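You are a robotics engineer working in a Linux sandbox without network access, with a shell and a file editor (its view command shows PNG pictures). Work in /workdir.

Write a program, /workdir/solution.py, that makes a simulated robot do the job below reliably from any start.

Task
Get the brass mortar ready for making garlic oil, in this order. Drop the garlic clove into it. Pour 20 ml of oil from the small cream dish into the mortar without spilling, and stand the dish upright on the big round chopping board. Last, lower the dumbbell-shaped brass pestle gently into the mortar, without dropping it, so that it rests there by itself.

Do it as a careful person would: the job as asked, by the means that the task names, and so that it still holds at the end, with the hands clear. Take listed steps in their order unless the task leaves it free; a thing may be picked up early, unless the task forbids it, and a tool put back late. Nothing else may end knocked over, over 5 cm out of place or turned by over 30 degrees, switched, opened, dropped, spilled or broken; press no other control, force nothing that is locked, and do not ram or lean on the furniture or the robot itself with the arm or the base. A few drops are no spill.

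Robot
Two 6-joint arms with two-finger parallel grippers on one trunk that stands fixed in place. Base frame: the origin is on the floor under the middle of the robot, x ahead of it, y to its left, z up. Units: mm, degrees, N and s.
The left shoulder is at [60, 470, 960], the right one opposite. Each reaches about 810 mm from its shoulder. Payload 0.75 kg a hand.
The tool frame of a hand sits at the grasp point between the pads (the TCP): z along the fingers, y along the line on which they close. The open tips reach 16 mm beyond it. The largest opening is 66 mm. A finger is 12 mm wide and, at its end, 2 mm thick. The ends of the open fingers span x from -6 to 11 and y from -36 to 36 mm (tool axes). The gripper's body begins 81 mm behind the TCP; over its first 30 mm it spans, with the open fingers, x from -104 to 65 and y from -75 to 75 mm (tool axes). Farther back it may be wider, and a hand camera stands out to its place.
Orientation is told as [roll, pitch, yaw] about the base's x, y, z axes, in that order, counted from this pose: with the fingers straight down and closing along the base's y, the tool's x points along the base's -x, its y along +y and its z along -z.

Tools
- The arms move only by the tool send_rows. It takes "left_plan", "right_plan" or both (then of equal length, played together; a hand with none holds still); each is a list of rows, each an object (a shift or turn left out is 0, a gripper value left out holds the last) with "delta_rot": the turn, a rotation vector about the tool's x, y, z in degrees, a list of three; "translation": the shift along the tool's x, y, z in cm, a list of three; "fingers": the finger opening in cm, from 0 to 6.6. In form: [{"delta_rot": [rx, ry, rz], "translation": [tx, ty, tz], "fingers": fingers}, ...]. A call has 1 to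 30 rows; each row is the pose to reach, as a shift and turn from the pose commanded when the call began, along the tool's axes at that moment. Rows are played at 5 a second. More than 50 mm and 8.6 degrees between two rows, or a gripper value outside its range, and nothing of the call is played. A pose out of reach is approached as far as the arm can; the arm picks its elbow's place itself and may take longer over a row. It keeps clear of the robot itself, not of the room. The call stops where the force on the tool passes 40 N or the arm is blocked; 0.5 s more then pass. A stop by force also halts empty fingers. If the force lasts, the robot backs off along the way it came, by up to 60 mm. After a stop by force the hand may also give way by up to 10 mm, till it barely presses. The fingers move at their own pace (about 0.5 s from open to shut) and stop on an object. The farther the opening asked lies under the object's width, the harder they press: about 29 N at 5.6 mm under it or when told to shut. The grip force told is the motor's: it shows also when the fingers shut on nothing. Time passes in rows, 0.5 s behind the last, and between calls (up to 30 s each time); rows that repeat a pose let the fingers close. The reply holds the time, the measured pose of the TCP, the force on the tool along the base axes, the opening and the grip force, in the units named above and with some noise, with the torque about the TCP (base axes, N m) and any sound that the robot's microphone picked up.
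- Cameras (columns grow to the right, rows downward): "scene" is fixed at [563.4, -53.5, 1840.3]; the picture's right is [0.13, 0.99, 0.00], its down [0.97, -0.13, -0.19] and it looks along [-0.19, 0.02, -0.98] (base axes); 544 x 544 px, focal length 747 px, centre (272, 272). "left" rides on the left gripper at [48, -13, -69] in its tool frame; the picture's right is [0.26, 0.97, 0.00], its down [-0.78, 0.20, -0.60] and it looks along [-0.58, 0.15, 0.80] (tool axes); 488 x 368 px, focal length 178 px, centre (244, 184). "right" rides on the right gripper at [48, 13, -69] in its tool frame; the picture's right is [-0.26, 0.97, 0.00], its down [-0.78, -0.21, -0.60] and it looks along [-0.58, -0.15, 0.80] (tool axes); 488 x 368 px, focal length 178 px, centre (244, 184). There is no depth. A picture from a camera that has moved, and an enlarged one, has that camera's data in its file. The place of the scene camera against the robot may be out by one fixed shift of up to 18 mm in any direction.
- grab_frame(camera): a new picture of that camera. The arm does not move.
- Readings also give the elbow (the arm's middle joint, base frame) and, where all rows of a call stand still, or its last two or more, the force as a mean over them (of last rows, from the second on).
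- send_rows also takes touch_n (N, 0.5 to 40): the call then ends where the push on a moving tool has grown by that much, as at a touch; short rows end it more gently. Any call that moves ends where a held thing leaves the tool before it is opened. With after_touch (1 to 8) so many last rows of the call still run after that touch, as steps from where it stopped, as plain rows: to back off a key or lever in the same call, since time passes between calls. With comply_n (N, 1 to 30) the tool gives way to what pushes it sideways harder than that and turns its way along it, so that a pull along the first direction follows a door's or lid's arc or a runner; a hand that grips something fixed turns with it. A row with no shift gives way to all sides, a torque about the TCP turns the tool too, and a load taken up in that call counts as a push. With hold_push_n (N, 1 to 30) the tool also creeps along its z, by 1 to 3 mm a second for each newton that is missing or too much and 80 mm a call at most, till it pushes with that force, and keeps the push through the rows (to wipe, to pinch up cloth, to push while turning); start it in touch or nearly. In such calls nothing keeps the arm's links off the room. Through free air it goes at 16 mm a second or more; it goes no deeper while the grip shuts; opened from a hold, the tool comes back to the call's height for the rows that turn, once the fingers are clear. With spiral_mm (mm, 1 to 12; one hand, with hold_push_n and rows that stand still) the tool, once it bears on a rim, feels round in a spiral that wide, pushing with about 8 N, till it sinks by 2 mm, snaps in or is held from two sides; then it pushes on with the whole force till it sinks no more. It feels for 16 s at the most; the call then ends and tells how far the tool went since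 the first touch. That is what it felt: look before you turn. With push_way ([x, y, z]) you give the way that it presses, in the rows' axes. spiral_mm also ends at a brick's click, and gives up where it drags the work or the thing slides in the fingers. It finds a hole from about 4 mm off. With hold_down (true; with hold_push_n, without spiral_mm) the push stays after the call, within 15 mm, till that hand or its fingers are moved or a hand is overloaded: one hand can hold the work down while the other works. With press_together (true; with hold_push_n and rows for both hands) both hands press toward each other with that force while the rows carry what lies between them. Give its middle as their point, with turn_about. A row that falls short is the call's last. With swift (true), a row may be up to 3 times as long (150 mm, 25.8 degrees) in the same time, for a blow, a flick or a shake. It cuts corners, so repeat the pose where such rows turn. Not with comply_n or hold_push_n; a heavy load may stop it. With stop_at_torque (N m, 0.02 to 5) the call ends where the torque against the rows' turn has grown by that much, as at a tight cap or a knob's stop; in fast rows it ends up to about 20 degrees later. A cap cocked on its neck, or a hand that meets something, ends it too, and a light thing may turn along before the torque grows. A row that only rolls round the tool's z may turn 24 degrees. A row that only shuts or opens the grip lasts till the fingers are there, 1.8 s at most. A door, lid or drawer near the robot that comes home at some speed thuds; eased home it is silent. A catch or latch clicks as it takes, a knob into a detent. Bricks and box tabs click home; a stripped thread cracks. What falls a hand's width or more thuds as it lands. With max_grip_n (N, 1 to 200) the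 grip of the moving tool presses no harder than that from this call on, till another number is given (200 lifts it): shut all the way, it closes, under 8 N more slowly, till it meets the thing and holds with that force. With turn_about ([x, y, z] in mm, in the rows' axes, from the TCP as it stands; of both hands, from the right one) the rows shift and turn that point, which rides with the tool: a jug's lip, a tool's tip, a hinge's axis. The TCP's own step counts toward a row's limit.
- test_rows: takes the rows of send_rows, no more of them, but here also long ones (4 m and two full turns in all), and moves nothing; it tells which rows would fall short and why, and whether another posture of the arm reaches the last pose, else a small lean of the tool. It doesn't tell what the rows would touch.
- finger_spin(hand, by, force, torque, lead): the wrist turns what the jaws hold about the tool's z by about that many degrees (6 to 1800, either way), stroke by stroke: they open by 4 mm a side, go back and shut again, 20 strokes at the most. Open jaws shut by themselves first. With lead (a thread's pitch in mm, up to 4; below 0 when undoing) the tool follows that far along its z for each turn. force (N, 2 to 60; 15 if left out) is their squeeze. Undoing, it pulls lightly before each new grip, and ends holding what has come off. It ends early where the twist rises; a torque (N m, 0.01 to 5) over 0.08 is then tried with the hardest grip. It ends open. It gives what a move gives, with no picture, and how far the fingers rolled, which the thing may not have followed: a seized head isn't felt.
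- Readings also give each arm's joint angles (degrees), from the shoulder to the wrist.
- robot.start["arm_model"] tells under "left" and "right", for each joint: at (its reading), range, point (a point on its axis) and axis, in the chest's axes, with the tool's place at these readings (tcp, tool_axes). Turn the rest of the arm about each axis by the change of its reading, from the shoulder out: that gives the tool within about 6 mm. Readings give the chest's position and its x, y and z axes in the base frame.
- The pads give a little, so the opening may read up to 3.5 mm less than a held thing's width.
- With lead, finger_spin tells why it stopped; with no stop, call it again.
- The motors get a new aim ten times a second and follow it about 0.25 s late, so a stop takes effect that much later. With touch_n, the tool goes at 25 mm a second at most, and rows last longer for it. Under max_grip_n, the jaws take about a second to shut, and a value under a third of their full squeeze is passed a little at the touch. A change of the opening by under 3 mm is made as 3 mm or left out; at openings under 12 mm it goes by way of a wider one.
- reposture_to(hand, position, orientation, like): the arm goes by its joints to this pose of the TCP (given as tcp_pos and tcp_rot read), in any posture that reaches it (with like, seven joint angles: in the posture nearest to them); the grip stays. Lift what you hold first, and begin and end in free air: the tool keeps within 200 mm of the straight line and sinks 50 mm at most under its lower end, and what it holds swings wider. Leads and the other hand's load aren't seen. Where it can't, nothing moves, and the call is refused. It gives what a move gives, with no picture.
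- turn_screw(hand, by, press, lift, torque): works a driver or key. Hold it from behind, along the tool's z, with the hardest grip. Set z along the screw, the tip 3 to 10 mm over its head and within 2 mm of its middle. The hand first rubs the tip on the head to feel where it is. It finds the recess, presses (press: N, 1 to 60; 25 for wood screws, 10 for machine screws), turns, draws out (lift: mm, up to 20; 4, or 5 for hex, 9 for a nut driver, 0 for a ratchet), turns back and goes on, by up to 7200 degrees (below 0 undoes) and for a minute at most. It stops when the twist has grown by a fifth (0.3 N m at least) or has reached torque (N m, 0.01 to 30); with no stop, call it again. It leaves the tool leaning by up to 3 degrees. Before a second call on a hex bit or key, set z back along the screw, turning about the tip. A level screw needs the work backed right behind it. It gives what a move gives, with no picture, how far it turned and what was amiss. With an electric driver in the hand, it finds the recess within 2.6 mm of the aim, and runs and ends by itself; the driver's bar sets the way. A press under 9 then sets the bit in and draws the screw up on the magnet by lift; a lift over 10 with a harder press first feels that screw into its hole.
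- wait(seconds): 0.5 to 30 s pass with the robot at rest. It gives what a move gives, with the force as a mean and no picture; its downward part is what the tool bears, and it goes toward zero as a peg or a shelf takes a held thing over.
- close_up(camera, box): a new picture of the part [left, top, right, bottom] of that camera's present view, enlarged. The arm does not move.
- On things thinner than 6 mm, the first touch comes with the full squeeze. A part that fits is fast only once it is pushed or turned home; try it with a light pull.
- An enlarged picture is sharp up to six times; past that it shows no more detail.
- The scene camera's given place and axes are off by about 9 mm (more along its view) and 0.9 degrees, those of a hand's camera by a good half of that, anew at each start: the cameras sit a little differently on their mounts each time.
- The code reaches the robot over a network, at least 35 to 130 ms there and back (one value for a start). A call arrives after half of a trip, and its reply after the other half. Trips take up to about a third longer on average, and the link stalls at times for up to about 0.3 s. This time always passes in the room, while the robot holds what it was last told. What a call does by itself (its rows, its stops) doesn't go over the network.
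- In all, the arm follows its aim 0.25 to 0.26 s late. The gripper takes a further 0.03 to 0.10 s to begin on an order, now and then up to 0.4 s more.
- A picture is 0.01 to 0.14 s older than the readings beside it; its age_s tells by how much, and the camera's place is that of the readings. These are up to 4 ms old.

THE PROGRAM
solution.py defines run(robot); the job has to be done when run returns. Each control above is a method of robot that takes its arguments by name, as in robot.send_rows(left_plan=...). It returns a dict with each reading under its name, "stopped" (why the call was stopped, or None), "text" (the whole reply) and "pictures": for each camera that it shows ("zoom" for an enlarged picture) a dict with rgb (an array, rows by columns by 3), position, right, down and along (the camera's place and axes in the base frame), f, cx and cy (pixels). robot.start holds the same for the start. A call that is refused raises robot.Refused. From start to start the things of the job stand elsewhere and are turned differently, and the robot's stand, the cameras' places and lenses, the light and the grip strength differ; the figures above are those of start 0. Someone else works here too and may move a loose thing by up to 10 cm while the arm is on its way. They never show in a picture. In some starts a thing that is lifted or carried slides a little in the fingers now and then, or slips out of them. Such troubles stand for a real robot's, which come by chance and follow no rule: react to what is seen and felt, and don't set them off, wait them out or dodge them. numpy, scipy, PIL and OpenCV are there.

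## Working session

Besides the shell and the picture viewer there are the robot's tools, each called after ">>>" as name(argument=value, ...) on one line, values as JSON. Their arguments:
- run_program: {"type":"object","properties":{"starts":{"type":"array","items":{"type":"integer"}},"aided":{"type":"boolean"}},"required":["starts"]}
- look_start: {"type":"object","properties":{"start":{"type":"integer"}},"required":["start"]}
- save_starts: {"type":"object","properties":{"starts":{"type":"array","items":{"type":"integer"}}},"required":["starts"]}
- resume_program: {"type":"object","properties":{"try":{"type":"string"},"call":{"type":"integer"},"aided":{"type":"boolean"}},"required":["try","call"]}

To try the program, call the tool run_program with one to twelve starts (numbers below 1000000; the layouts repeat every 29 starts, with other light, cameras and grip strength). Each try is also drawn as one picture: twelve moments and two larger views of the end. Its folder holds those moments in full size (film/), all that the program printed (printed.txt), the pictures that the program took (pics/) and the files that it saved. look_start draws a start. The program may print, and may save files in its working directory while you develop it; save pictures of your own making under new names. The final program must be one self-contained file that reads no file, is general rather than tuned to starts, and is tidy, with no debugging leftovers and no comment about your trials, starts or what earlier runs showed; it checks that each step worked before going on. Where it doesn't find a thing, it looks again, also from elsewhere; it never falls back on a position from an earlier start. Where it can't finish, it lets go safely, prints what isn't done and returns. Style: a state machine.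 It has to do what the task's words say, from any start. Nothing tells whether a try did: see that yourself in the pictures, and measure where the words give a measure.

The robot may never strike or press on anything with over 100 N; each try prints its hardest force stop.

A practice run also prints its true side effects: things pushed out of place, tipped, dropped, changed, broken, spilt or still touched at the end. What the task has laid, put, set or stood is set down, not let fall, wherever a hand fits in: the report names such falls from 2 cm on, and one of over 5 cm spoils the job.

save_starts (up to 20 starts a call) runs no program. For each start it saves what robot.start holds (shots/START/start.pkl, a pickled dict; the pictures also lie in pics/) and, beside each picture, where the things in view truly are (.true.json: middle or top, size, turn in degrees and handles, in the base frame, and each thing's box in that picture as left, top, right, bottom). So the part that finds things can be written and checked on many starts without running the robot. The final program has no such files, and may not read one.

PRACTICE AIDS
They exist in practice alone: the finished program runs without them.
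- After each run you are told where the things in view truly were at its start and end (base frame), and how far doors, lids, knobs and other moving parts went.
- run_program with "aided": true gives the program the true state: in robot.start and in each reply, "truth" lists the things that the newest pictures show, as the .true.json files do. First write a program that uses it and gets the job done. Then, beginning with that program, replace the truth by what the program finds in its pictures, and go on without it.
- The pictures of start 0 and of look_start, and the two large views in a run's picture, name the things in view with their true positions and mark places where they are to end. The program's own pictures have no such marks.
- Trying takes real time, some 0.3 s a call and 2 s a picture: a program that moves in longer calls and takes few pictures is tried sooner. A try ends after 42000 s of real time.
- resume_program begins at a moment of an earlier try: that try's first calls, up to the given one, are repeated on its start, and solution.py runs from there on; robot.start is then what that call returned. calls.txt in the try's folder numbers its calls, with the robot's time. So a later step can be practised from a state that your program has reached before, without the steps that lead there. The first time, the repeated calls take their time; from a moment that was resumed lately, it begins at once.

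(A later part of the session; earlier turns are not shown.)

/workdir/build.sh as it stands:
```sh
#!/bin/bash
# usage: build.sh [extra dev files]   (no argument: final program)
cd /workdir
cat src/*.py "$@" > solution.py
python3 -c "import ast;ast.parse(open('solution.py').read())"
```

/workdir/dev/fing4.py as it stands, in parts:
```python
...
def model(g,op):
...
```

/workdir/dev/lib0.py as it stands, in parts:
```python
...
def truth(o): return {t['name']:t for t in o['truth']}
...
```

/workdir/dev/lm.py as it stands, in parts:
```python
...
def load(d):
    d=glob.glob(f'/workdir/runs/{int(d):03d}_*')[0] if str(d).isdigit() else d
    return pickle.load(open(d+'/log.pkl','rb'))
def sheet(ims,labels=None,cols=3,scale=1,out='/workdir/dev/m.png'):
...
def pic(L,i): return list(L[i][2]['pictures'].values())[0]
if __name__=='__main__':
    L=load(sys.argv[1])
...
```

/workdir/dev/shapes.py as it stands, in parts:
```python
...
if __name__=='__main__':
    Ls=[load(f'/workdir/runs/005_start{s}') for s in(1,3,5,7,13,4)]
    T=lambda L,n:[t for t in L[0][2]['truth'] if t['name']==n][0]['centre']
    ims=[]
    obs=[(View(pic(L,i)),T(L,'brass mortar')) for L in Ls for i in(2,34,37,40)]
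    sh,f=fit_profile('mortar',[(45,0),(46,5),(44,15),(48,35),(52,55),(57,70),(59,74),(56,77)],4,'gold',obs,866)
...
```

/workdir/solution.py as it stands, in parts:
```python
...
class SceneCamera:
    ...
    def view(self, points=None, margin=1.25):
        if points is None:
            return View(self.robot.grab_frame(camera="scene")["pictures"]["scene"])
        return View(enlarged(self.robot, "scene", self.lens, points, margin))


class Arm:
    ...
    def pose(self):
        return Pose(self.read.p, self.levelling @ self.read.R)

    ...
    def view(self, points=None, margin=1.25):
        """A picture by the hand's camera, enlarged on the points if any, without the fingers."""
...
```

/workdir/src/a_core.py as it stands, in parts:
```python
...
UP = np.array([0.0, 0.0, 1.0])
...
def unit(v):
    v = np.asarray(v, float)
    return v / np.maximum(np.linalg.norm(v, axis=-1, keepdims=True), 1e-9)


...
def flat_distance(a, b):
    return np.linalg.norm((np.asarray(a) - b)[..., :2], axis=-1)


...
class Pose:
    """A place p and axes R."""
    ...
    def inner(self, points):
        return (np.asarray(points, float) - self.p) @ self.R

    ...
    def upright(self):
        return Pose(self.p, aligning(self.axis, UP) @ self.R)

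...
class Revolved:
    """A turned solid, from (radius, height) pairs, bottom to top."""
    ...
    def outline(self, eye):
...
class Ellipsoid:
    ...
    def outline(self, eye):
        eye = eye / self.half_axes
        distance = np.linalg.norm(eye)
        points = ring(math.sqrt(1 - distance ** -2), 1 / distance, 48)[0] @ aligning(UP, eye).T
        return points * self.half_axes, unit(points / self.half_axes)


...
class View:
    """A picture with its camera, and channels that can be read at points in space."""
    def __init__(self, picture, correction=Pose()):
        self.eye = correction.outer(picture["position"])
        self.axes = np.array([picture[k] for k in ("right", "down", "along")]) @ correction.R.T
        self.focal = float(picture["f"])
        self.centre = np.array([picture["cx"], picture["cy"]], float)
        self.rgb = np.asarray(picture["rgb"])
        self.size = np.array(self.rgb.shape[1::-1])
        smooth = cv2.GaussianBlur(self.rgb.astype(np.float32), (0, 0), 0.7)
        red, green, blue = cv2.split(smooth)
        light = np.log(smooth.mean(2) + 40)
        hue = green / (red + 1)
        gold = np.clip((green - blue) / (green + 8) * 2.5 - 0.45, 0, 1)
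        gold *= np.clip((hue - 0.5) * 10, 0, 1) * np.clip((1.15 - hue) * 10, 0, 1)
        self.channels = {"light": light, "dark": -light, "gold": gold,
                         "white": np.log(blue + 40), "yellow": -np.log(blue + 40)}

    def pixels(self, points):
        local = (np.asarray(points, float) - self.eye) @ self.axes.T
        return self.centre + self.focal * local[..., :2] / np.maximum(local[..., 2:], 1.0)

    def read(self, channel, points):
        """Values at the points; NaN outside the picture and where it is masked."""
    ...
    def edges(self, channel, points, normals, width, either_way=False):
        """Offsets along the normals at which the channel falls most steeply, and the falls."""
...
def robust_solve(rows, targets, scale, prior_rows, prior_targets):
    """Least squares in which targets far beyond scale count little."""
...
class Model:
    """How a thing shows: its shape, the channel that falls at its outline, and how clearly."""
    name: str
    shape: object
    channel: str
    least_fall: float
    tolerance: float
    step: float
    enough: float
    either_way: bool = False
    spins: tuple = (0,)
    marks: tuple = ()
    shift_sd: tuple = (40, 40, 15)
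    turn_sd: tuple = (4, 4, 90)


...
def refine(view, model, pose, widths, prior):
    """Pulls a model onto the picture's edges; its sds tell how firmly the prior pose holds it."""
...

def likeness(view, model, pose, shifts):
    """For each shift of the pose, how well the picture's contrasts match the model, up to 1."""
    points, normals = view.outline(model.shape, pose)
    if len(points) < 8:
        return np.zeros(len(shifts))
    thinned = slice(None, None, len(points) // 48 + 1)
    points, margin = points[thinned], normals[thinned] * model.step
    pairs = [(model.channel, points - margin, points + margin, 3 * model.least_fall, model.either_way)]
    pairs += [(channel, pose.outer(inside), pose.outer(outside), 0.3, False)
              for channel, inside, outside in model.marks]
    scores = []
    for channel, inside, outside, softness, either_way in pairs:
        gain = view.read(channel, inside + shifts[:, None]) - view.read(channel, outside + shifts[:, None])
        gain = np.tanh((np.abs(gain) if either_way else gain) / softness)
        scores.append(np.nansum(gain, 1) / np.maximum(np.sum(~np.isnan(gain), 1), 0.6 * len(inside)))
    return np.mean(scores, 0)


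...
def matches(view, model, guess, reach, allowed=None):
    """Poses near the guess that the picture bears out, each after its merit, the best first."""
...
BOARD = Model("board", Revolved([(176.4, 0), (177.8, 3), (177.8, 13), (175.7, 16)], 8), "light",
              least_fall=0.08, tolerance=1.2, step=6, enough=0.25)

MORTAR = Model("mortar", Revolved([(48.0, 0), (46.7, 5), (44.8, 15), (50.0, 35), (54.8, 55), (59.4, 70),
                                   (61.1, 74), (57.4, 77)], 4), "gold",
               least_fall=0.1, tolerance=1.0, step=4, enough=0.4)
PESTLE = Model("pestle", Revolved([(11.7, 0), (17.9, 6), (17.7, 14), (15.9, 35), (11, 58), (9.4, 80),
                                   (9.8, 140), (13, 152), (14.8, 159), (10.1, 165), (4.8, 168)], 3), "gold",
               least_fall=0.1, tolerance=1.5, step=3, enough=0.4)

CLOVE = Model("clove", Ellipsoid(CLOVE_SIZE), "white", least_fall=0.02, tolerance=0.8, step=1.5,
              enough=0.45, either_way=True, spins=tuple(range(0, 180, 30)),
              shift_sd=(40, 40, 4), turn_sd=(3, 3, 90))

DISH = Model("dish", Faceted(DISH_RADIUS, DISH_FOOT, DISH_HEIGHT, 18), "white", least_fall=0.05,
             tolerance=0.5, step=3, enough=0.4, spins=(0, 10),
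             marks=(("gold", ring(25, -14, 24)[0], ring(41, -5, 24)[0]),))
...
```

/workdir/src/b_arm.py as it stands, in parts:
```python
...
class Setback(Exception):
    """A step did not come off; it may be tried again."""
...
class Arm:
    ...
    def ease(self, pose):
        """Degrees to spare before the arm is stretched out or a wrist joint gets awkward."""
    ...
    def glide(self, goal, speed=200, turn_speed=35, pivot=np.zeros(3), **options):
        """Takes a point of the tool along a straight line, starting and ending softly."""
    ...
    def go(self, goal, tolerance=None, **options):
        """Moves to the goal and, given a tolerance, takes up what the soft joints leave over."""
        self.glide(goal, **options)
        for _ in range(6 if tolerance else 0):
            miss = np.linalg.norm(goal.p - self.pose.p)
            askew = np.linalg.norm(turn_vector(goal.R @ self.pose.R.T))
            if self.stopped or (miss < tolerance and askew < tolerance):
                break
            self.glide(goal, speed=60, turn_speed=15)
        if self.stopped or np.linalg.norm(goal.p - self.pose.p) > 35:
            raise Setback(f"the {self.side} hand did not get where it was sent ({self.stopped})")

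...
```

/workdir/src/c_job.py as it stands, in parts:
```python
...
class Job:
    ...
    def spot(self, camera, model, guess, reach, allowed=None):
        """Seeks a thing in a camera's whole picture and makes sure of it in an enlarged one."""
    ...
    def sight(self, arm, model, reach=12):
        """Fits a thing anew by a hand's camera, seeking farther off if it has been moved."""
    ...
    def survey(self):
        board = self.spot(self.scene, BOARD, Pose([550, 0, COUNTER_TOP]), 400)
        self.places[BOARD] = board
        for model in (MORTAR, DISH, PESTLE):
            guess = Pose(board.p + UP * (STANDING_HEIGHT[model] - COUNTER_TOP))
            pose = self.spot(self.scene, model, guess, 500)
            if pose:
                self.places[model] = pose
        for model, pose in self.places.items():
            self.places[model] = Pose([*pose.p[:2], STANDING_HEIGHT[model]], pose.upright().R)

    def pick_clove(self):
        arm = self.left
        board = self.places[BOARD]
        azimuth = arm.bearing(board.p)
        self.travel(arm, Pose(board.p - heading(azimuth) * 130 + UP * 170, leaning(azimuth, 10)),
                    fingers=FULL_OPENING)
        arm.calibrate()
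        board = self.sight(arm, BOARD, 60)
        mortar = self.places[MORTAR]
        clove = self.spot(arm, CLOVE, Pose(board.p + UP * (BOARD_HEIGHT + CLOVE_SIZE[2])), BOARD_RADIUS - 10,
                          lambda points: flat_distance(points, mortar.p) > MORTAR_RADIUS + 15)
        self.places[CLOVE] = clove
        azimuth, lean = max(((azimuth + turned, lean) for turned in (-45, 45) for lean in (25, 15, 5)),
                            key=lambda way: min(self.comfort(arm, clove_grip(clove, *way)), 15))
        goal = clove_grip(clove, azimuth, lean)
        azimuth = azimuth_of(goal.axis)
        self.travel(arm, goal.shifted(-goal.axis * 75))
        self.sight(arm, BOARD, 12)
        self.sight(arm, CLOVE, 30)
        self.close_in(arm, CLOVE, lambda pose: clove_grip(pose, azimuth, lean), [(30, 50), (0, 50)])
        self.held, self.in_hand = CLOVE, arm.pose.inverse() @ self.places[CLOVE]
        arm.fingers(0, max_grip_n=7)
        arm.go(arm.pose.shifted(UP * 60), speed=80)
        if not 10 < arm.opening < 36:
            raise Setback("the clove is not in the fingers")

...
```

View /workdir/dev/m.png

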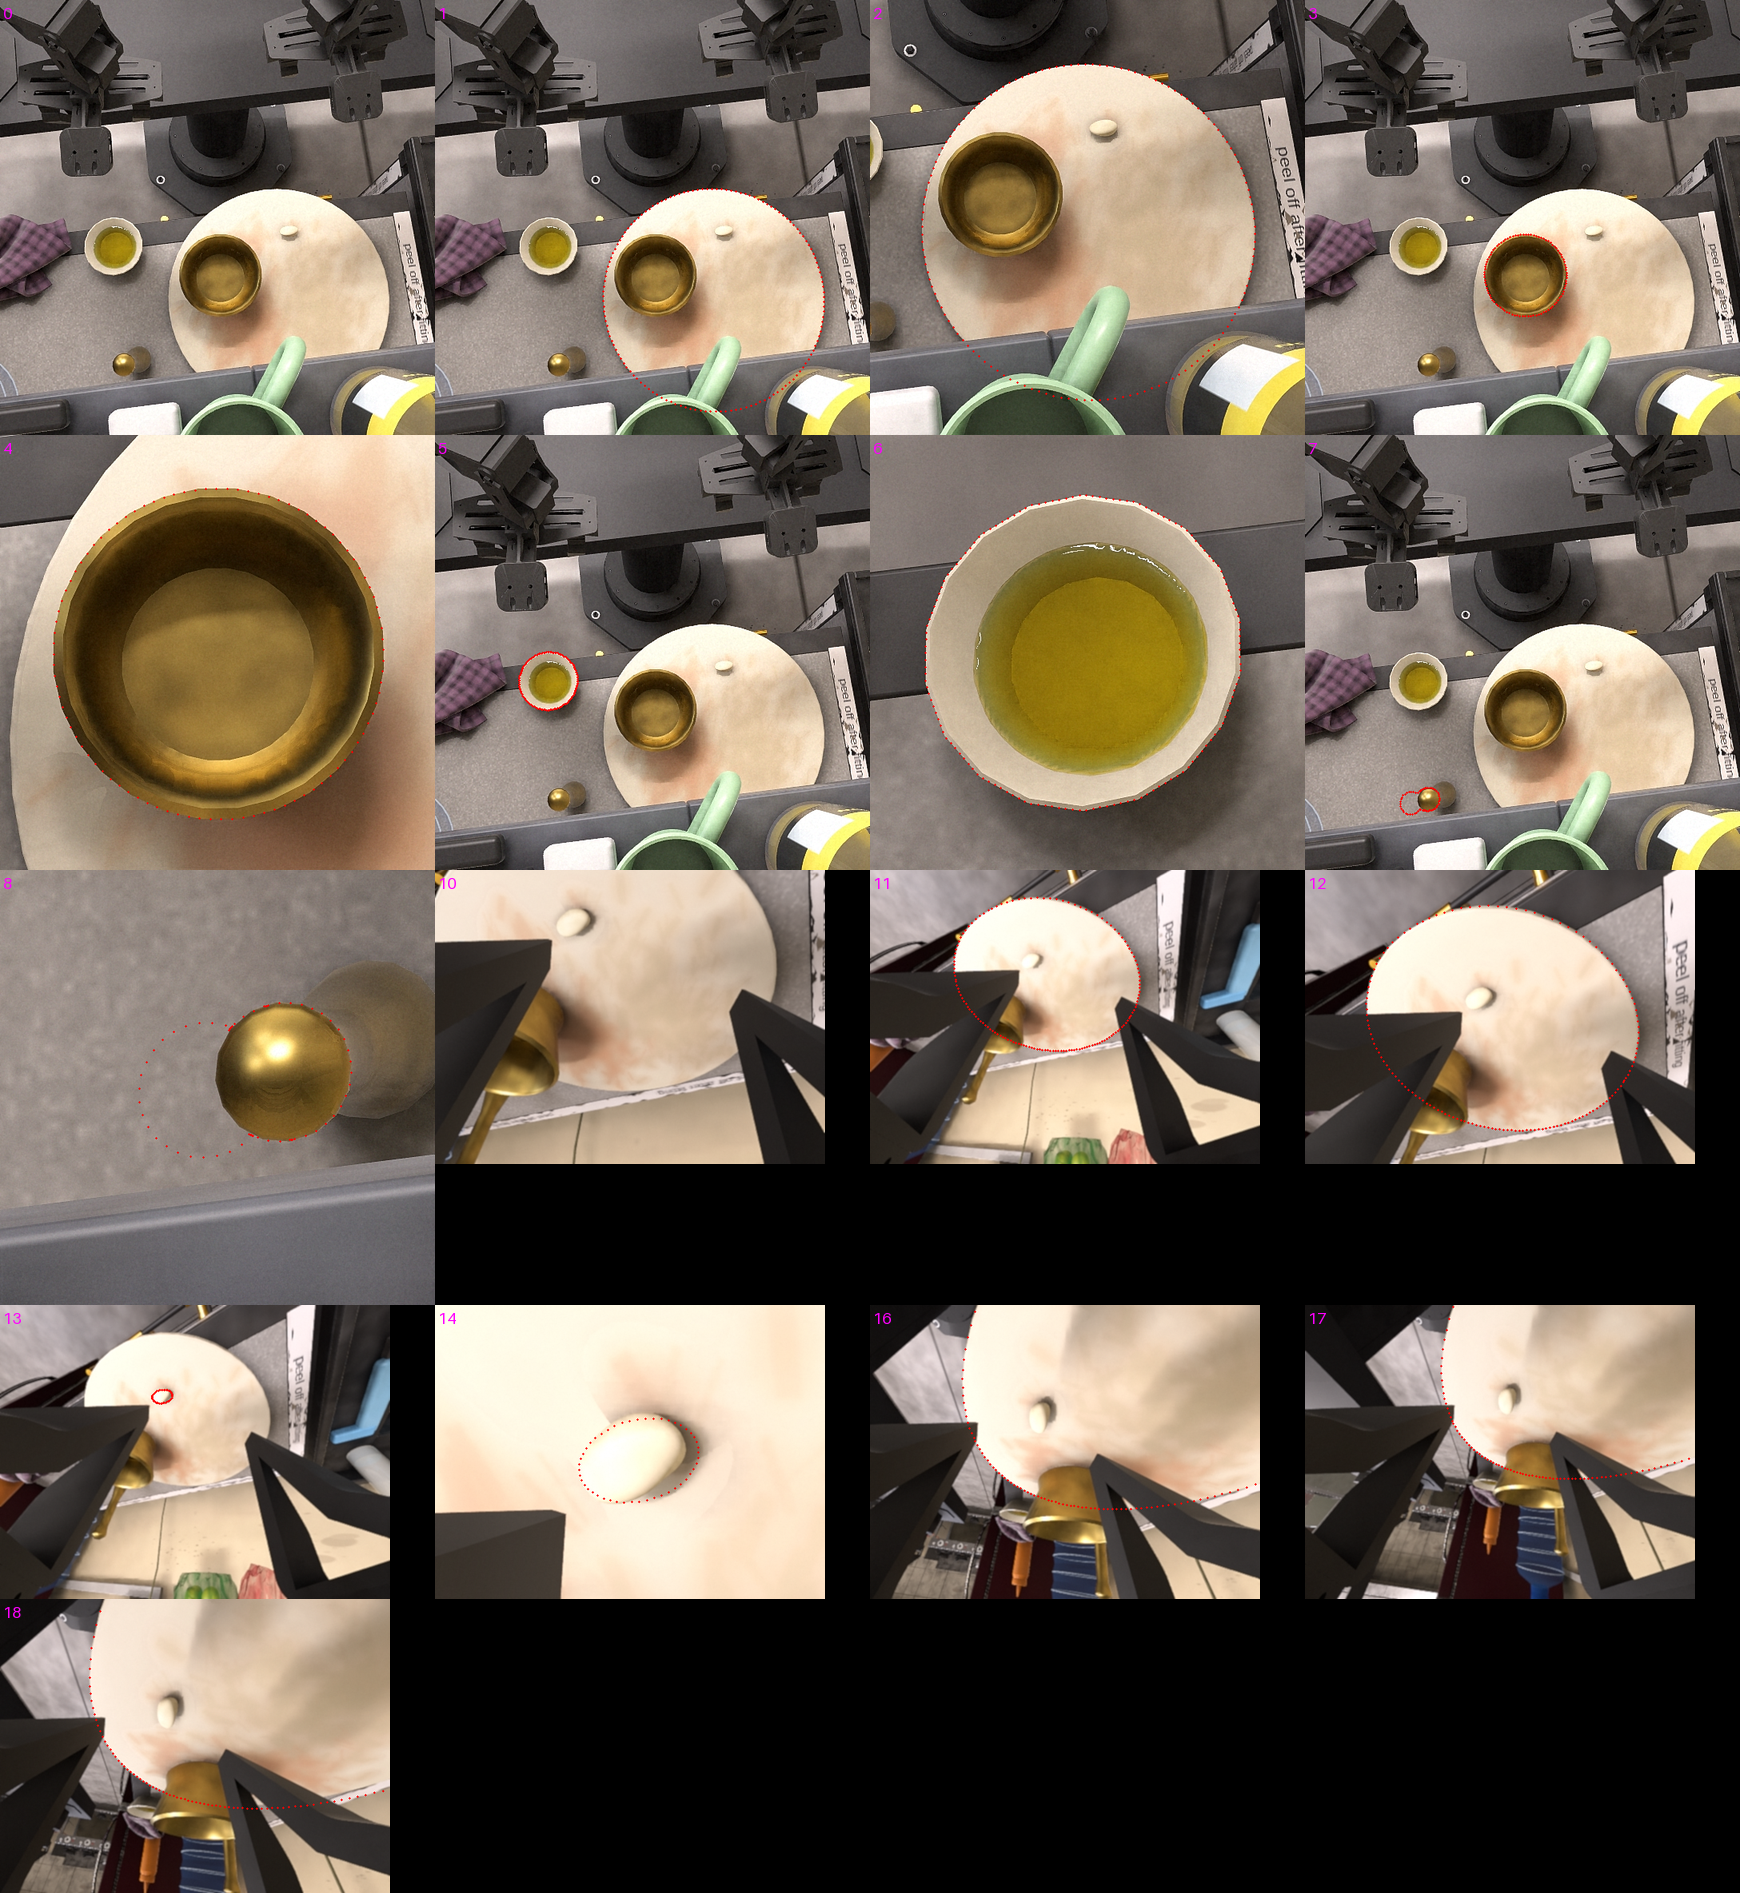

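```bash
cd /workdir; python3 - <<'E'
s=open('src/a_core.py').read()
s=s.replace('''        self.channels = {"light": light, "dark": -light, "gold": gold,
                         "white": np.log(blue + 40), "yellow": -np.log(blue + 40)}''','''        white = np.log(blue + 40)
        warm = np.clip(np.log((red + green + 20) / (2 * blue + 20)) * 3.5 - 0.5, 0, 1)
        warm *= np.clip((hue - 0.5) * 10, 0, 1) * np.clip((1.15 - hue) * 10, 0, 1)
        pale = np.clip((white - np.percentile(white, 90)) * 4 + 2.4, 0, 1)
        self.channels = {"light": light, "dark": -light, "gold": gold, "white": white, "yellow": -white,
                         "warm": warm, "pale": pale}''')
s=s.replace('''    marks: tuple = ()
''','''    marks: tuple = ()
    filling: str = ""
''')
s=s.replace('''        scores.append(np.nansum(gain, 1) / np.maximum(np.sum(~np.isnan(gain), 1), 0.6 * len(inside)))
    return np.mean(scores, 0)
''','''        scores.append(seen_mean(gain))
    if not model.filling:
        return np.mean(scores, 0)
    return np.mean(scores, 0) * seen_mean(view.read(model.filling, points - 2 * margin + shifts[:, None])) ** 2
''')
s=s.replace('''def likeness(''','''def seen_mean(values):
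    """The mean of each row without its NaNs, marked down where few values are left."""
    return np.nansum(values, 1) / np.maximum(np.sum(~np.isnan(values), 1), 0.45 * values.shape[1])


def likeness(''')
s=s.replace('''shift_sd=(40, 40, 4), turn_sd=(3, 3, 90))''','''filling="pale", shift_sd=(40, 40, 4), turn_sd=(3, 3, 90))''')
open('src/a_core.py','w').write(s)
E
./build.sh; cd dev; cat > prof.py <<'E'
import sys; sys.path[:0]=['/workdir/dev','/workdir']
from solution import *
from lm import *
def overlay(v,items):
    im=v.rgb.copy()
    for sh,po in items:
        for u,w in v.pixels(v.outline(sh,po)[0]):
            if abs(u)<9999 and abs(w)<9999: cv2.circle(im,(int(u),int(w)),1,(255,0,0),-1)
    return im
def fit_profile(model,prof,spacing,chan,obs,z0,iters=6):
    prof=np.array(prof,float); poses=[matches(v,model,Pose([c[0],c[1],z0]),40)[0][1] for v,c in obs]
    for it in range(iters):
        sh=Revolved(prof,spacing); m=replace(model,shape=sh,channel=chan,least_fall=.06,tolerance=.7)
        fits=[refine(v,m,p,(3,2,2),Pose([c[0],c[1],z0])) for p,(v,c) in zip(poses,obs)]; poses=[f.pose for f in fits]
        A=[];b=[];K=len(prof)
        for i,((v,c),f) in enumerate(zip(obs,fits)):
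            P,N=v.outline(sh,f.pose); o,fall=v.edges(chan,P,N,4 if it<3 else 2); ok=fall>.06
            Pl=f.pose.inner(P); Nl=N@f.pose.R; nr=np.sum(unit(Pl*[1,1,0])*Nl,1)
            W=np.stack([np.interp(Pl[:,2],prof[:,1],np.eye(K)[k]) for k in range(K)],1)
            J=np.zeros((len(P),K+6*len(obs))); J[:,:K]=W*nr[:,None]; J[:,K+6*i:K+6*i+6]=np.hstack([N,np.cross(P-f.pose.p,N)])
            A.append(J[ok]); b.append(o[ok])
        pr=np.diag(np.r_[np.full(K,1/3),np.tile([.01,.01,.1,15,15,1e4],len(obs))]); pt=np.zeros(len(pr))
        for i,f in enumerate(fits): pt[K+6*i+2]=.1*(z0-f.pose.p[2])
        x=robust_solve(np.vstack(A),np.concatenate(b),.6,pr,pt); prof[:,0]+=x[:K]
    print(prof.round(1).tolist()); print(' agree',np.round([f.agreement for f in fits],2)); print(' dz',np.round([f.pose.p[2]-z0 for f in fits],0))
    return sh,fits
if __name__=='__main__':
    Ls=[load(f'/workdir/runs/005_start{s}') for s in(1,3,5,7,13,4)]
    T=lambda L,n:[t for t in L[0][2]['truth'] if t['name']==n][0]['centre']
    obs=[(View(pic(L,i)),T(L,'pestle')) for L in Ls for i in(3,8,29,30)]
    sh,f=fit_profile(PESTLE,[(14,0),(19,4),(20.5,12),(19,25),(16,40),(12,58),(10,80),(10,110),(10,135),(12,147),(15,157),(12,164),(4,168)],3,'yellow',obs,850)
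    ims=[overlay(obs[i][0],[(sh,f[i].pose)])[:460] for i in(0,4,12,3,7,19,2,10,22)]
    obs=[(View(pic(L,i)),T(L,'brass mortar')) for L in Ls for i in(2,34,37,40)]
    sh,f=fit_profile(MORTAR,MORTAR.shape.profile,4,'yellow',obs,866)
    sheet(ims+[overlay(obs[i][0],[(sh,f[i].pose)]) for i in(1,2,3)],cols=3)
E
python3 prof.py
```

```text
[[14.0, 0.0], [19.6, 4.0], [19.2, 12.0], [18.1, 25.0], [15.9, 40.0], [11.8, 58.0], [10.3, 80.0], [10.5, 110.0], [10.3, 135.0], [12.4, 147.0], [15.1, 157.0], [11.9, 164.0], [5.8, 168.0]]
 agree [0.94 1.   0.99 0.99 0.87 1.   0.96 0.98 0.26 1.   0.99 0.97 0.94 0.99
 0.99 0.99 0.97 0.99 0.99 0.96 0.9  1.   0.96 0.98]
 dz [ 10.   4.   7.   9.  12. -10.  -7.  -5.   0. -12. -10.  -7.  -3. -11.
  -7.  -4.   1. -12.  -9.  -6.   4.  -9.  -6.  -4.]
[[49.0, 0.0], [47.5, 5.0], [45.5, 15.0], [51.1, 35.0], [56.8, 55.0], [61.0, 70.0], [62.4, 74.0], [58.4, 77.0]]
 agree [0.99 0.91 0.87 0.92 0.87 0.89 0.78 0.88 0.93 0.82 0.65 0.91 1.   0.94
 0.89 0.87 0.89 0.93 0.88 0.88 0.91 0.92 0.84 0.91]
 dz [  1.   7.   8.   7.  -3. -10.  -9.  -9. -17. -11. -10. -11. -15.  -7.
  -6.  -4. -20.  -9.  -9.  -7.  -9.  -6.  -5.  -5.]
```

View /workdir/dev/m.png

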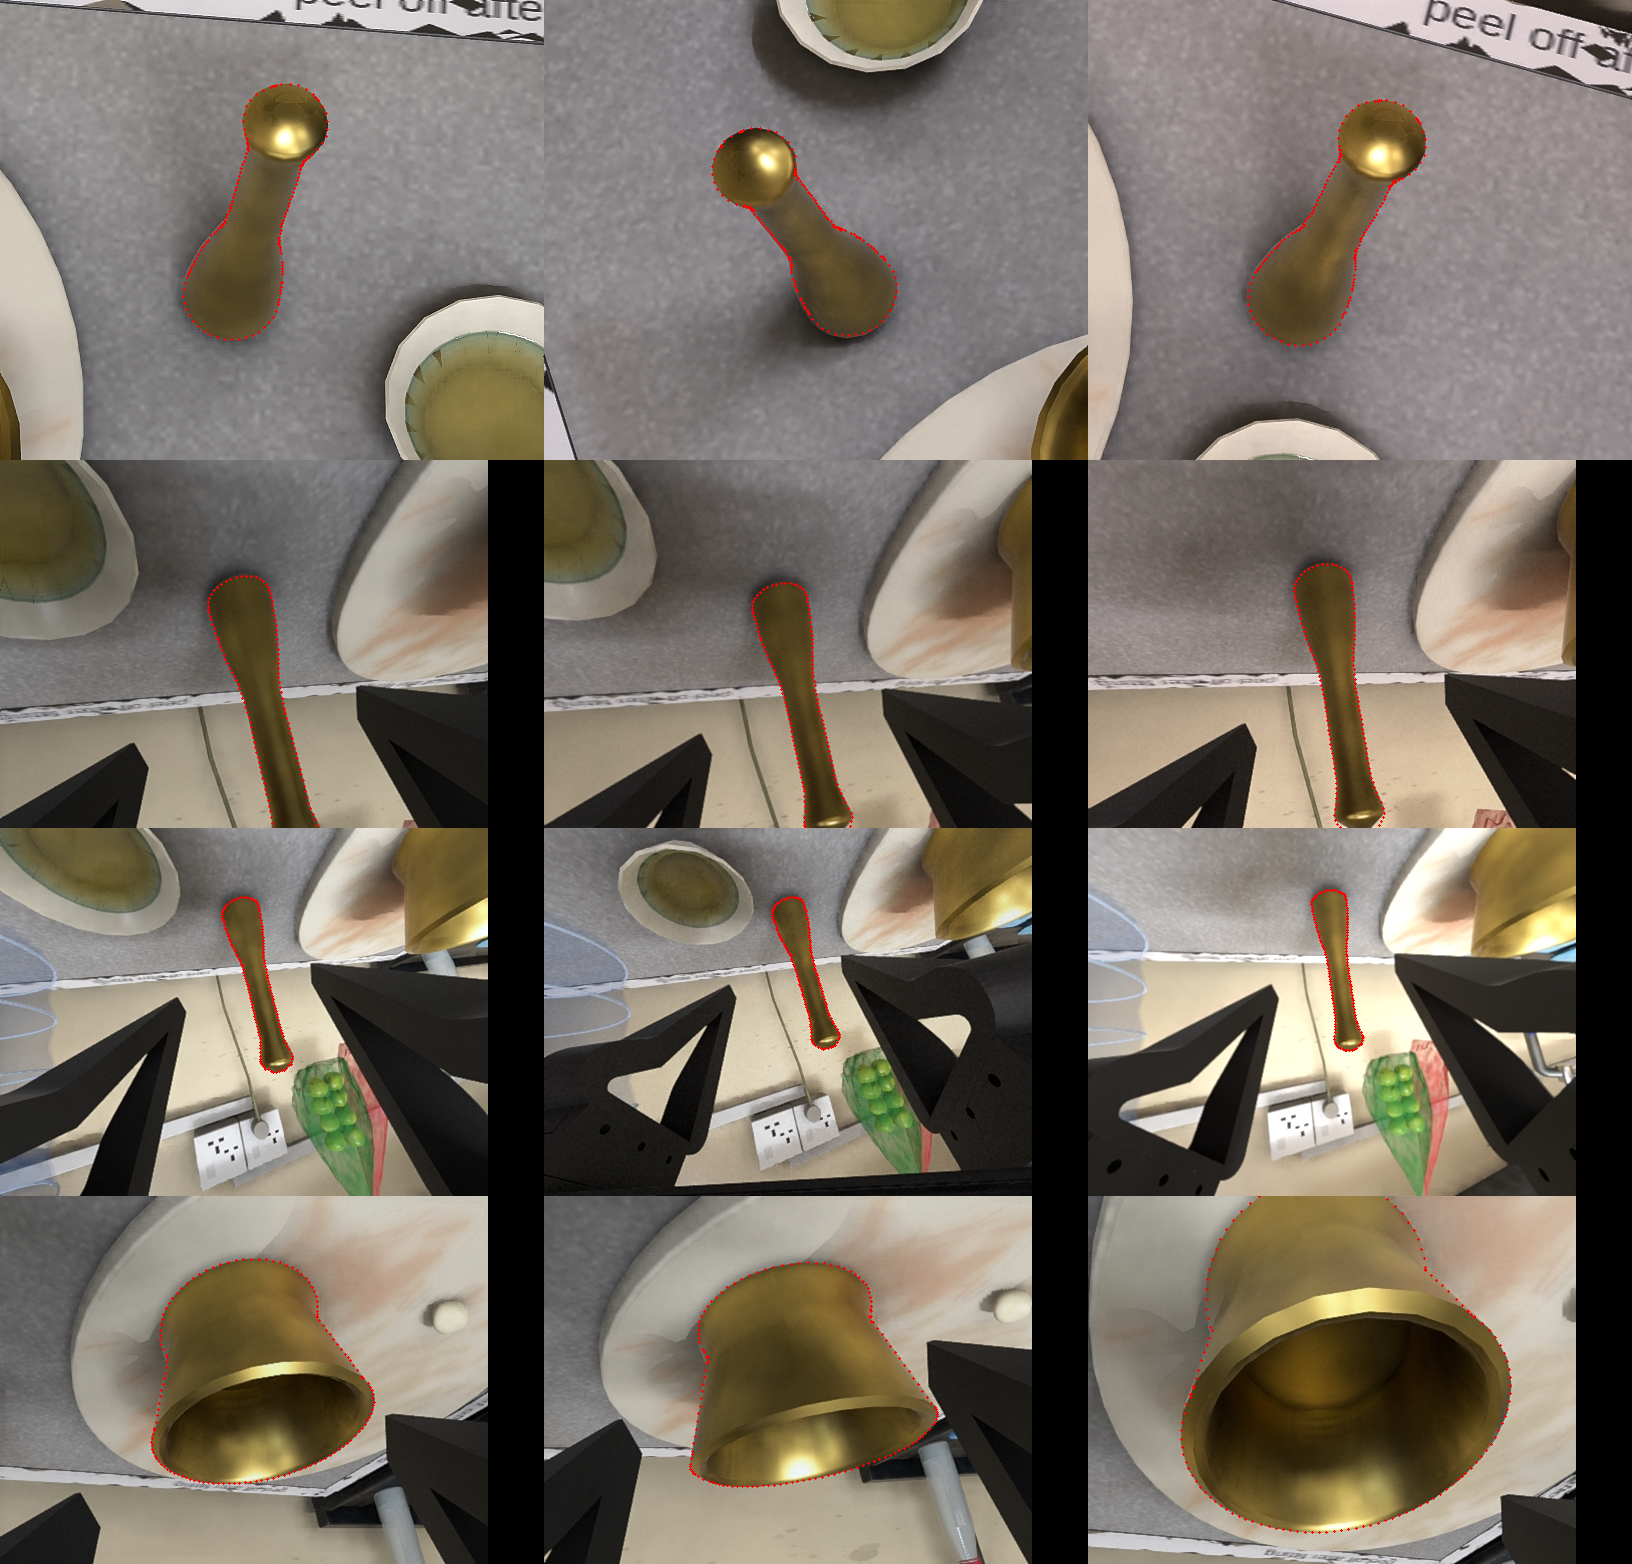

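```bash
cd /workdir; python3 - <<'E'
s=open('src/a_core.py').read()
a=s.index('MORTAR = Model('); b=s.index('CLOVE = Model(')
s=s[:a]+'''MORTAR = Model("mortar", Revolved([(48.3, 0), (46.8, 5), (44.8, 15), (50.3, 35), (56, 55), (60.1, 70),
                                   (61.4, 74), (57.5, 77)], 4), "yellow",
               least_fall=0.06, tolerance=1.0, step=4, enough=0.35, filling="gold")

PESTLE = Model("pestle", Revolved([(14, 0), (19.6, 4), (19.2, 12), (18.1, 25), (15.9, 40), (11.8, 58),
                                   (10.3, 80), (10.3, 135), (12.4, 147), (15.1, 157), (11.9, 164),
                                   (5.8, 168)], 3), "yellow",
               least_fall=0.05, tolerance=1.0, step=3, enough=0.35, filling="gold")

'''+s[b:]
a=s.index('        light = np.log('); b=s.index('    def pixels(')
s=s[:a]+'''        light, white = np.log(smooth.mean(2) + 40), np.log(blue + 40)
        hue = green / (red + 1)
        gold = np.clip(np.log((red + green + 20) / (2 * blue + 20)) * 3.5 - 0.5, 0, 1)
        gold *= np.clip((hue - 0.5) * 10, 0, 1) * np.clip((1.15 - hue) * 10, 0, 1)
        pale = np.clip((white - np.percentile(white, 90)) * 4 + 2.6, 0, 1)
        self.channels = {"light": light, "dark": -light, "white": white, "yellow": -white,
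                         "gold": gold, "pale": pale}

'''+s[b:]
open('src/a_core.py','w').write(s)
E
./build.sh; cd dev; cat > t_scene.py <<'E'
import sys,json,pickle,time; sys.path[:0]=['/workdir/dev','/workdir']
from solution import *
from multiprocessing import Pool
def one(i):
    s=pickle.load(open(f'/workdir/shots/{i}/start.pkl','rb'))
    T={o['name']:np.array(o['centre']) for o in json.load(open(f'/workdir/shots/{i}/pics/000_scene.true.json'))['things']}
    v=View(s['pictures']['scene'])
    mb,b=matches(v,BOARD,Pose([550,0,850]),400)[0]; b=b.upright()
    off=b.p-T['chopping board']*[1,1,0]-[0,0,850]
    out=f'{i:2d} board {mb:.2f}'
    for n,m,z,reach in(('brass mortar',MORTAR,16,300),('oil dish',DISH,32.7,500),('pestle',PESTLE,0,500),('garlic clove',CLOVE,24,168)):
        r=matches(v,m,Pose(b.p+UP*z),reach)
        out+=f' | {m.name} '+' '.join(('*' if flat_distance(p.p-off,T[n])<12 else '')+f'{me:.2f}' for me,p in r[:3])
    return out
print('\n'.join(Pool(2).map(one,range(40))))
E
OMP_NUM_THREADS=1 python3 t_scene.py
```

```text
 0 board 0.51 | mortar *0.66 0.08 0.01 | dish *0.98 0.06 0.05 | pestle 0.29 0.26 0.24 | clove 0.64 *0.63 0.38
 1 board 0.70 | mortar *0.81 0.01 0.00 | dish *0.98 0.12 0.07 | pestle *0.93 0.19 0.17 | clove *0.84
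 2 board 0.86 | mortar *0.70 0.00 0.00 | dish *0.99 0.14 0.07 | pestle *0.86 0.20 0.13 | clove *0.74
 3 board 0.75 | mortar *0.68 0.00 0.00 | dish *0.98 0.15 0.04 | pestle *0.82 0.31 0.23 | clove *0.72
 4 board 0.78 | mortar *0.72 0.01 0.00 | dish *0.99 0.15 0.07 | pestle *0.80 0.32 0.21 | clove *0.57
 5 board 0.79 | mortar *0.71 0.00 0.00 | dish *0.93 0.20 0.15 | pestle 0.48 *0.32 0.28 | clove *0.78
 6 board 0.77 | mortar *0.70 0.01 0.01 | dish *0.96 0.09 0.09 | pestle *0.88 0.36 0.23 | clove *0.65
 7 board 0.83 | mortar *0.79 0.01 0.00 | dish *0.98 0.14 0.09 | pestle *0.87 0.26 0.25 | clove *0.71
 8 board 0.68 | mortar *0.72 0.00 0.00 | dish *0.91 0.31 0.05 | pestle *0.94 0.31 0.25 | clove *0.67
 9 board 0.74 | mortar *0.71 0.01 0.00 | dish *1.00 0.09 0.09 | pestle *0.88 0.30 0.16 | clove *0.78
10 board 0.77 | mortar *0.78 0.01 0.00 | dish *0.98 0.12 0.10 | pestle *0.87 0.32 0.21 | clove *0.70
11 board 0.69 | mortar *0.72 0.01 0.00 | dish *0.98 0.14 0.08 | pestle *0.89 0.25 0.19 | clove *0.73
12 board 0.75 | mortar *0.62 0.01 0.01 | dish *0.97 0.10 0.05 | pestle *0.69 0.22 0.18 | clove *0.75
13 board 0.61 | mortar *0.65 0.02 0.01 | dish *0.99 0.19 0.14 | pestle *0.90 0.29 0.27 | clove 0.73 0.46 0.43
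14 board 0.75 | mortar *0.65 0.01 0.00 | dish *0.92 0.23 0.11 | pestle *0.91 0.28 0.22 | clove *0.71
15 board 0.81 | mortar *0.77 0.00 0.00 | dish *0.94 0.12 | pestle *0.81 0.28 0.28 | clove *0.67
16 board 0.78 | mortar *0.73 0.00 0.00 | dish *0.92 0.11 0.07 | pestle *0.81 0.29 0.18 | clove *0.59
17 board 0.72 | mortar *0.72 0.01 0.01 | dish *0.91 0.14 0.12 | pestle *0.81 0.30 0.24 | clove *0.72 0.36
18 board 0.77 | mortar *0.75 0.01 0.01 | dish *0.97 0.15 0.05 | pestle *0.88 0.40 0.23 | clove *0.67
19 board 0.89 | mortar *0.74 0.01 0.00 | dish *0.96 0.10 0.08 | pestle *0.77 0.25 0.25 | clove *0.73
20 board 0.68 | mortar *0.73 0.01 0.01 | dish *0.95 0.04 0.01 | pestle *0.92 0.28 0.19 | clove *0.77 0.62 0.43
21 board 0.89 | mortar *0.59 0.00 0.00 | dish *0.95 0.13 | pestle *0.68 0.30 0.19 | clove *0.82
22 board 0.36 | mortar *0.79 0.04 0.01 | dish *0.94 0.04 0.03 | pestle *0.93 0.44 0.41 | clove 0.61 *0.58 0.54
23 board 0.76 | mortar *0.68 0.01 0.00 | dish *0.99 0.23 | pestle *0.70 0.24 0.15 | clove *0.67 0.50
24 board 0.75 | mortar *0.79 0.01 0.00 | dish *0.94 0.14 | pestle *0.90 0.35 0.28 | clove *0.70
25 board 0.72 | mortar *0.74 0.01 0.00 | dish *0.96 0.12 0.07 | pestle *0.92 0.34 0.33 | clove *0.62
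26 board 0.70 | mortar *0.75 0.01 0.01 | dish *0.97 0.16 0.06 | pestle *0.94 0.21 0.15 | clove *0.78 0.57 0.44
27 board 0.96 | mortar *0.61 0.01 0.00 | dish *0.89 0.14 0.09 | pestle 0.32 0.29 0.25 | clove *0.76
28 board 0.88 | mortar *0.76 0.01 0.00 | dish *0.97 0.11 0.04 | pestle *0.60 0.25 0.25 | clove *0.80
29 board 0.68 | mortar *0.66 0.01 0.00 | dish *0.96 0.12 | pestle *0.83 0.31 0.18 | clove *0.79 0.58
30 board 0.33 | mortar *0.59 0.01 0.01 | dish *0.94 0.15 0.06 | pestle *0.75 0.28 0.13 | clove 0.74 *0.51
31 board 0.81 | mortar *0.72 0.01 0.01 | dish *0.99 0.15 0.09 | pestle *0.87 0.42 0.32 | clove *0.83
32 board 0.79 | mortar *0.64 0.01 0.01 | dish *0.98 0.04 0.03 | pestle *0.86 0.30 0.22 | clove *0.77 0.41
33 board 0.40 | mortar *0.69 0.02 0.00 | dish *0.91 0.16 0.07 | pestle *0.87 0.30 0.25 | clove *0.69 0.57
34 board 0.72 | mortar *0.66 0.01 0.01 | dish *0.97 0.17 | pestle *0.91 0.22 0.19 | clove *0.78
35 board 0.77 | mortar *0.64 0.02 0.00 | dish *0.95 0.23 0.06 | pestle 0.47 0.36 0.25 | clove *0.73 0.70
36 board 0.77 | mortar *0.70 0.01 0.00 | dish *0.93 0.12 0.09 | pestle *0.87 0.41 0.31 | clove *0.79
37 board 0.45 | mortar *0.75 0.04 0.00 | dish *0.73 0.10 0.05 | pestle *0.97 0.16 0.14 | clove *0.77
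38 board 0.34 | mortar *0.64 0.01 0.00 | dish *0.74 0.13 0.11 | pestle *0.92 0.25 0.17 | clove *0.63 0.34 0.33
39 board 0.76 | mortar *0.69 0.01 0.00 | dish *0.98 0.06 0.06 | pestle *0.89 0.36 0.28 | clove *0.77
```

```bash
cd /workdir; python3 - <<'E'
s=open('src/a_core.py').read()
s=s.replace('least_fall=0.05, tolerance=1.0, step=3, enough=0.35, filling="gold")','least_fall=0.05, tolerance=1.0, step=3, enough=0.45, filling="gold")')
open('src/a_core.py','w').write(s)
s=open('src/b_arm.py').read()
s=s.replace('''        self.glide(goal, **options)
        for _''','''        if self.ease(goal) < -8:
            raise Setback(f"the {self.side} arm cannot reach there")
        self.glide(goal, **options)
        for _''')
open('src/b_arm.py','w').write(s)
s=open('src/c_job.py').read()
s=s.replace("        self.sight(arm, BOARD, 12)\n","")
s=s.replace('''            pose = self.spot(self.scene, model, guess, 500)
            if pose:''','''            pose = self.spot(self.scene, model, guess, 500, None if model is MORTAR else lambda P: flat_distance(P, self.places[MORTAR].p) > 80)
            if not pose: pose = Pose(ROBOT.truth['pestle']['centre'])
            if pose:''')
open('src/c_job.py','w').write(s)
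E
./build.sh dev/trace.py
cat > dev/n.sh <<'E'
#!/bin/bash
# compact notes of a run: n.sh RUNDIR [from-state]
sed -n "/== ${2:-survey}/,\$p" /workdir/runs/$1/notes.txt | sed -E 's/\.0([],])/\1/g; s/, /,/g; s/ cpu [0-9.]+//; s/^ +/ /' | cut -c1-${3:-190}
E
chmod +x dev/n.sh
```

```text
(no output)
```

>>> run_program(starts=[0,1], aided=true)

```text
start 0: the program ran to its end; ended at 15 s after 28 calls; force stops 0; side effects: none; picture: runs/008_start0/film.png
truly, at the start (base frame, mm): garlic clove middle [433.0, 65.0, 874.0], turned -88.0 degrees; brass mortar middle [495.0, -55.0, 905.0], turned -90.0 degrees; oil dish middle [423.0, -219.0, 867.0], turned -95.0 degrees; chopping board middle [535.0, 35.0, 858.0], turned -90.0 degrees; pestle middle [605.0, -200.0, 934.0], turned -90.0 degrees; dish rag middle [429.0, -396.0, 868.0], its own corners [[469.0, -329.0, 854.0], [434.0, -416.0, 853.0], [364.0, -448.0, 826.0], [360.0, -304.0, 844.0]], 32% lying open; chilli squeeze bottle middle [455.0, -498.0, 955.0], turned -90.0 degrees; bag clip middle [611.0, -200.0, 1473.0], turned -90.0 degrees
truly, at the end (base frame, mm): garlic clove middle [433.0, 65.0, 874.0], turned -88.0 degrees; brass mortar middle [495.0, -55.0, 905.0], turned -90.0 degrees; oil dish middle [423.0, -219.0, 867.0], turned -95.0 degrees; chopping board middle [535.0, 35.0, 858.0], turned -90.0 degrees; pestle middle [605.0, -200.0, 934.0], turned -90.0 degrees; cabinet drawer middle [499.0, 83.0, 688.0], slid to 0.0 (shut 0.0, open 260.0); dish rag middle [429.0, -396.0, 868.0], its own corners [[469.0, -329.0, 854.0], [434.0, -416.0, 853.0], [364.0, -448.0, 826.0], [360.0, -304.0, 844.0]], 32% lying open; chilli squeeze bottle middle [455.0, -498.0,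 955.0], turned -90.0 degrees; bag clip middle [611.0, -200.0, 1473.0], turned -90.0 degrees
truly, parts that move: cabinet drawer slides from 0 (shut) to 260 (open) mm: 0 at the start, 0 to 0 on the way, 0 at the end
Traceback (most recent call last):
  File "solution.py", line 1090, in run
    try: _run(r)
         ~~~~^^^
  File "solution.py", line 1052, in run
    state()
    ~~~~~^^
  File "solution.py", line 841, in pick_clove
    self.close_in(arm, CLOVE, lambda pose: clove_grip(pose, azimuth, lean), [(30, 50), (0, 50)])
    ~~~~~~~~~~~~~^^^^^^^^^^^^^^^^^^^^^^^^^^^^^^^^^^^^^^^^^^^^^^^^^^^^^^^^^^^^^^^^^^^^^^^^^^^^^^^
  File "solution.py", line 807, in close_in
    raise Setback(f"the {model.name} has moved")
<run_path>.Setback: the clove has moved

start 1: the program ran to its end; ended at 17 s after 24 calls; force stops 0; side effects: none; picture: runs/008_start1/film.png
truly, at the start (base frame, mm): garlic clove middle [483.0, 115.0, 874.0], turned -88.0 degrees; brass mortar middle [545.0, -5.0, 905.0], turned -90.0 degrees; oil dish middle [606.0, -257.0, 867.0], turned 73.0 degrees; chopping board middle [585.0, 85.0, 858.0], turned -90.0 degrees; pestle middle [655.0, -150.0, 934.0], turned -90.0 degrees; dish rag middle [479.0, -346.0, 868.0], its own corners [[519.0, -279.0, 854.0], [484.0, -366.0, 853.0], [414.0, -398.0, 826.0], [410.0, -254.0, 844.0]], 32% lying open
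truly, at the end (base frame, mm): garlic clove middle [483.0, 115.0, 874.0], turned -88.0 degrees; brass mortar middle [545.0, -5.0, 905.0], turned -90.0 degrees; oil dish middle [606.0, -257.0, 867.0], turned 73.0 degrees; chopping board middle [585.0, 85.0, 858.0], turned -90.0 degrees; pestle middle [655.0, -150.0, 934.0], turned -90.0 degrees; cabinet drawer middle [549.0, 133.0, 688.0], slid to 0.0 (shut 0.0, open 260.0); sink scraper middle [628.0, 396.0, 859.0], turned -88.0 degrees; dish rag middle [479.0, -346.0, 868.0], its own corners [[519.0, -279.0, 854.0], [484.0, -366.0, 853.0], [414.0, -398.0, 826.0], [410.0, -254.0, 844.0]], 32% lying open
truly, parts that move: cabinet drawer slides from 0 (shut) to 260 (open) mm: 0 at the start, 0 to 0 on the way, 0 at the end
Traceback (most recent call last):
  File "solution.py", line 1090, in run
    try: _run(r)
         ~~~~^^^
  File "solution.py", line 1052, in run
    state()
    ~~~~~^^
  File "solution.py", line 841, in pick_clove
    self.close_in(arm, CLOVE, lambda pose: clove_grip(pose, azimuth, lean), [(30, 50), (0, 50)])
    ~~~~~~~~~~~~~^^^^^^^^^^^^^^^^^^^^^^^^^^^^^^^^^^^^^^^^^^^^^^^^^^^^^^^^^^^^^^^^^^^^^^^^^^^^^^^
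  File "solution.py", line 807, in close_in
    raise Setback(f"the {model.name} has moved")
<run_path>.Setback: the clove has moved
```

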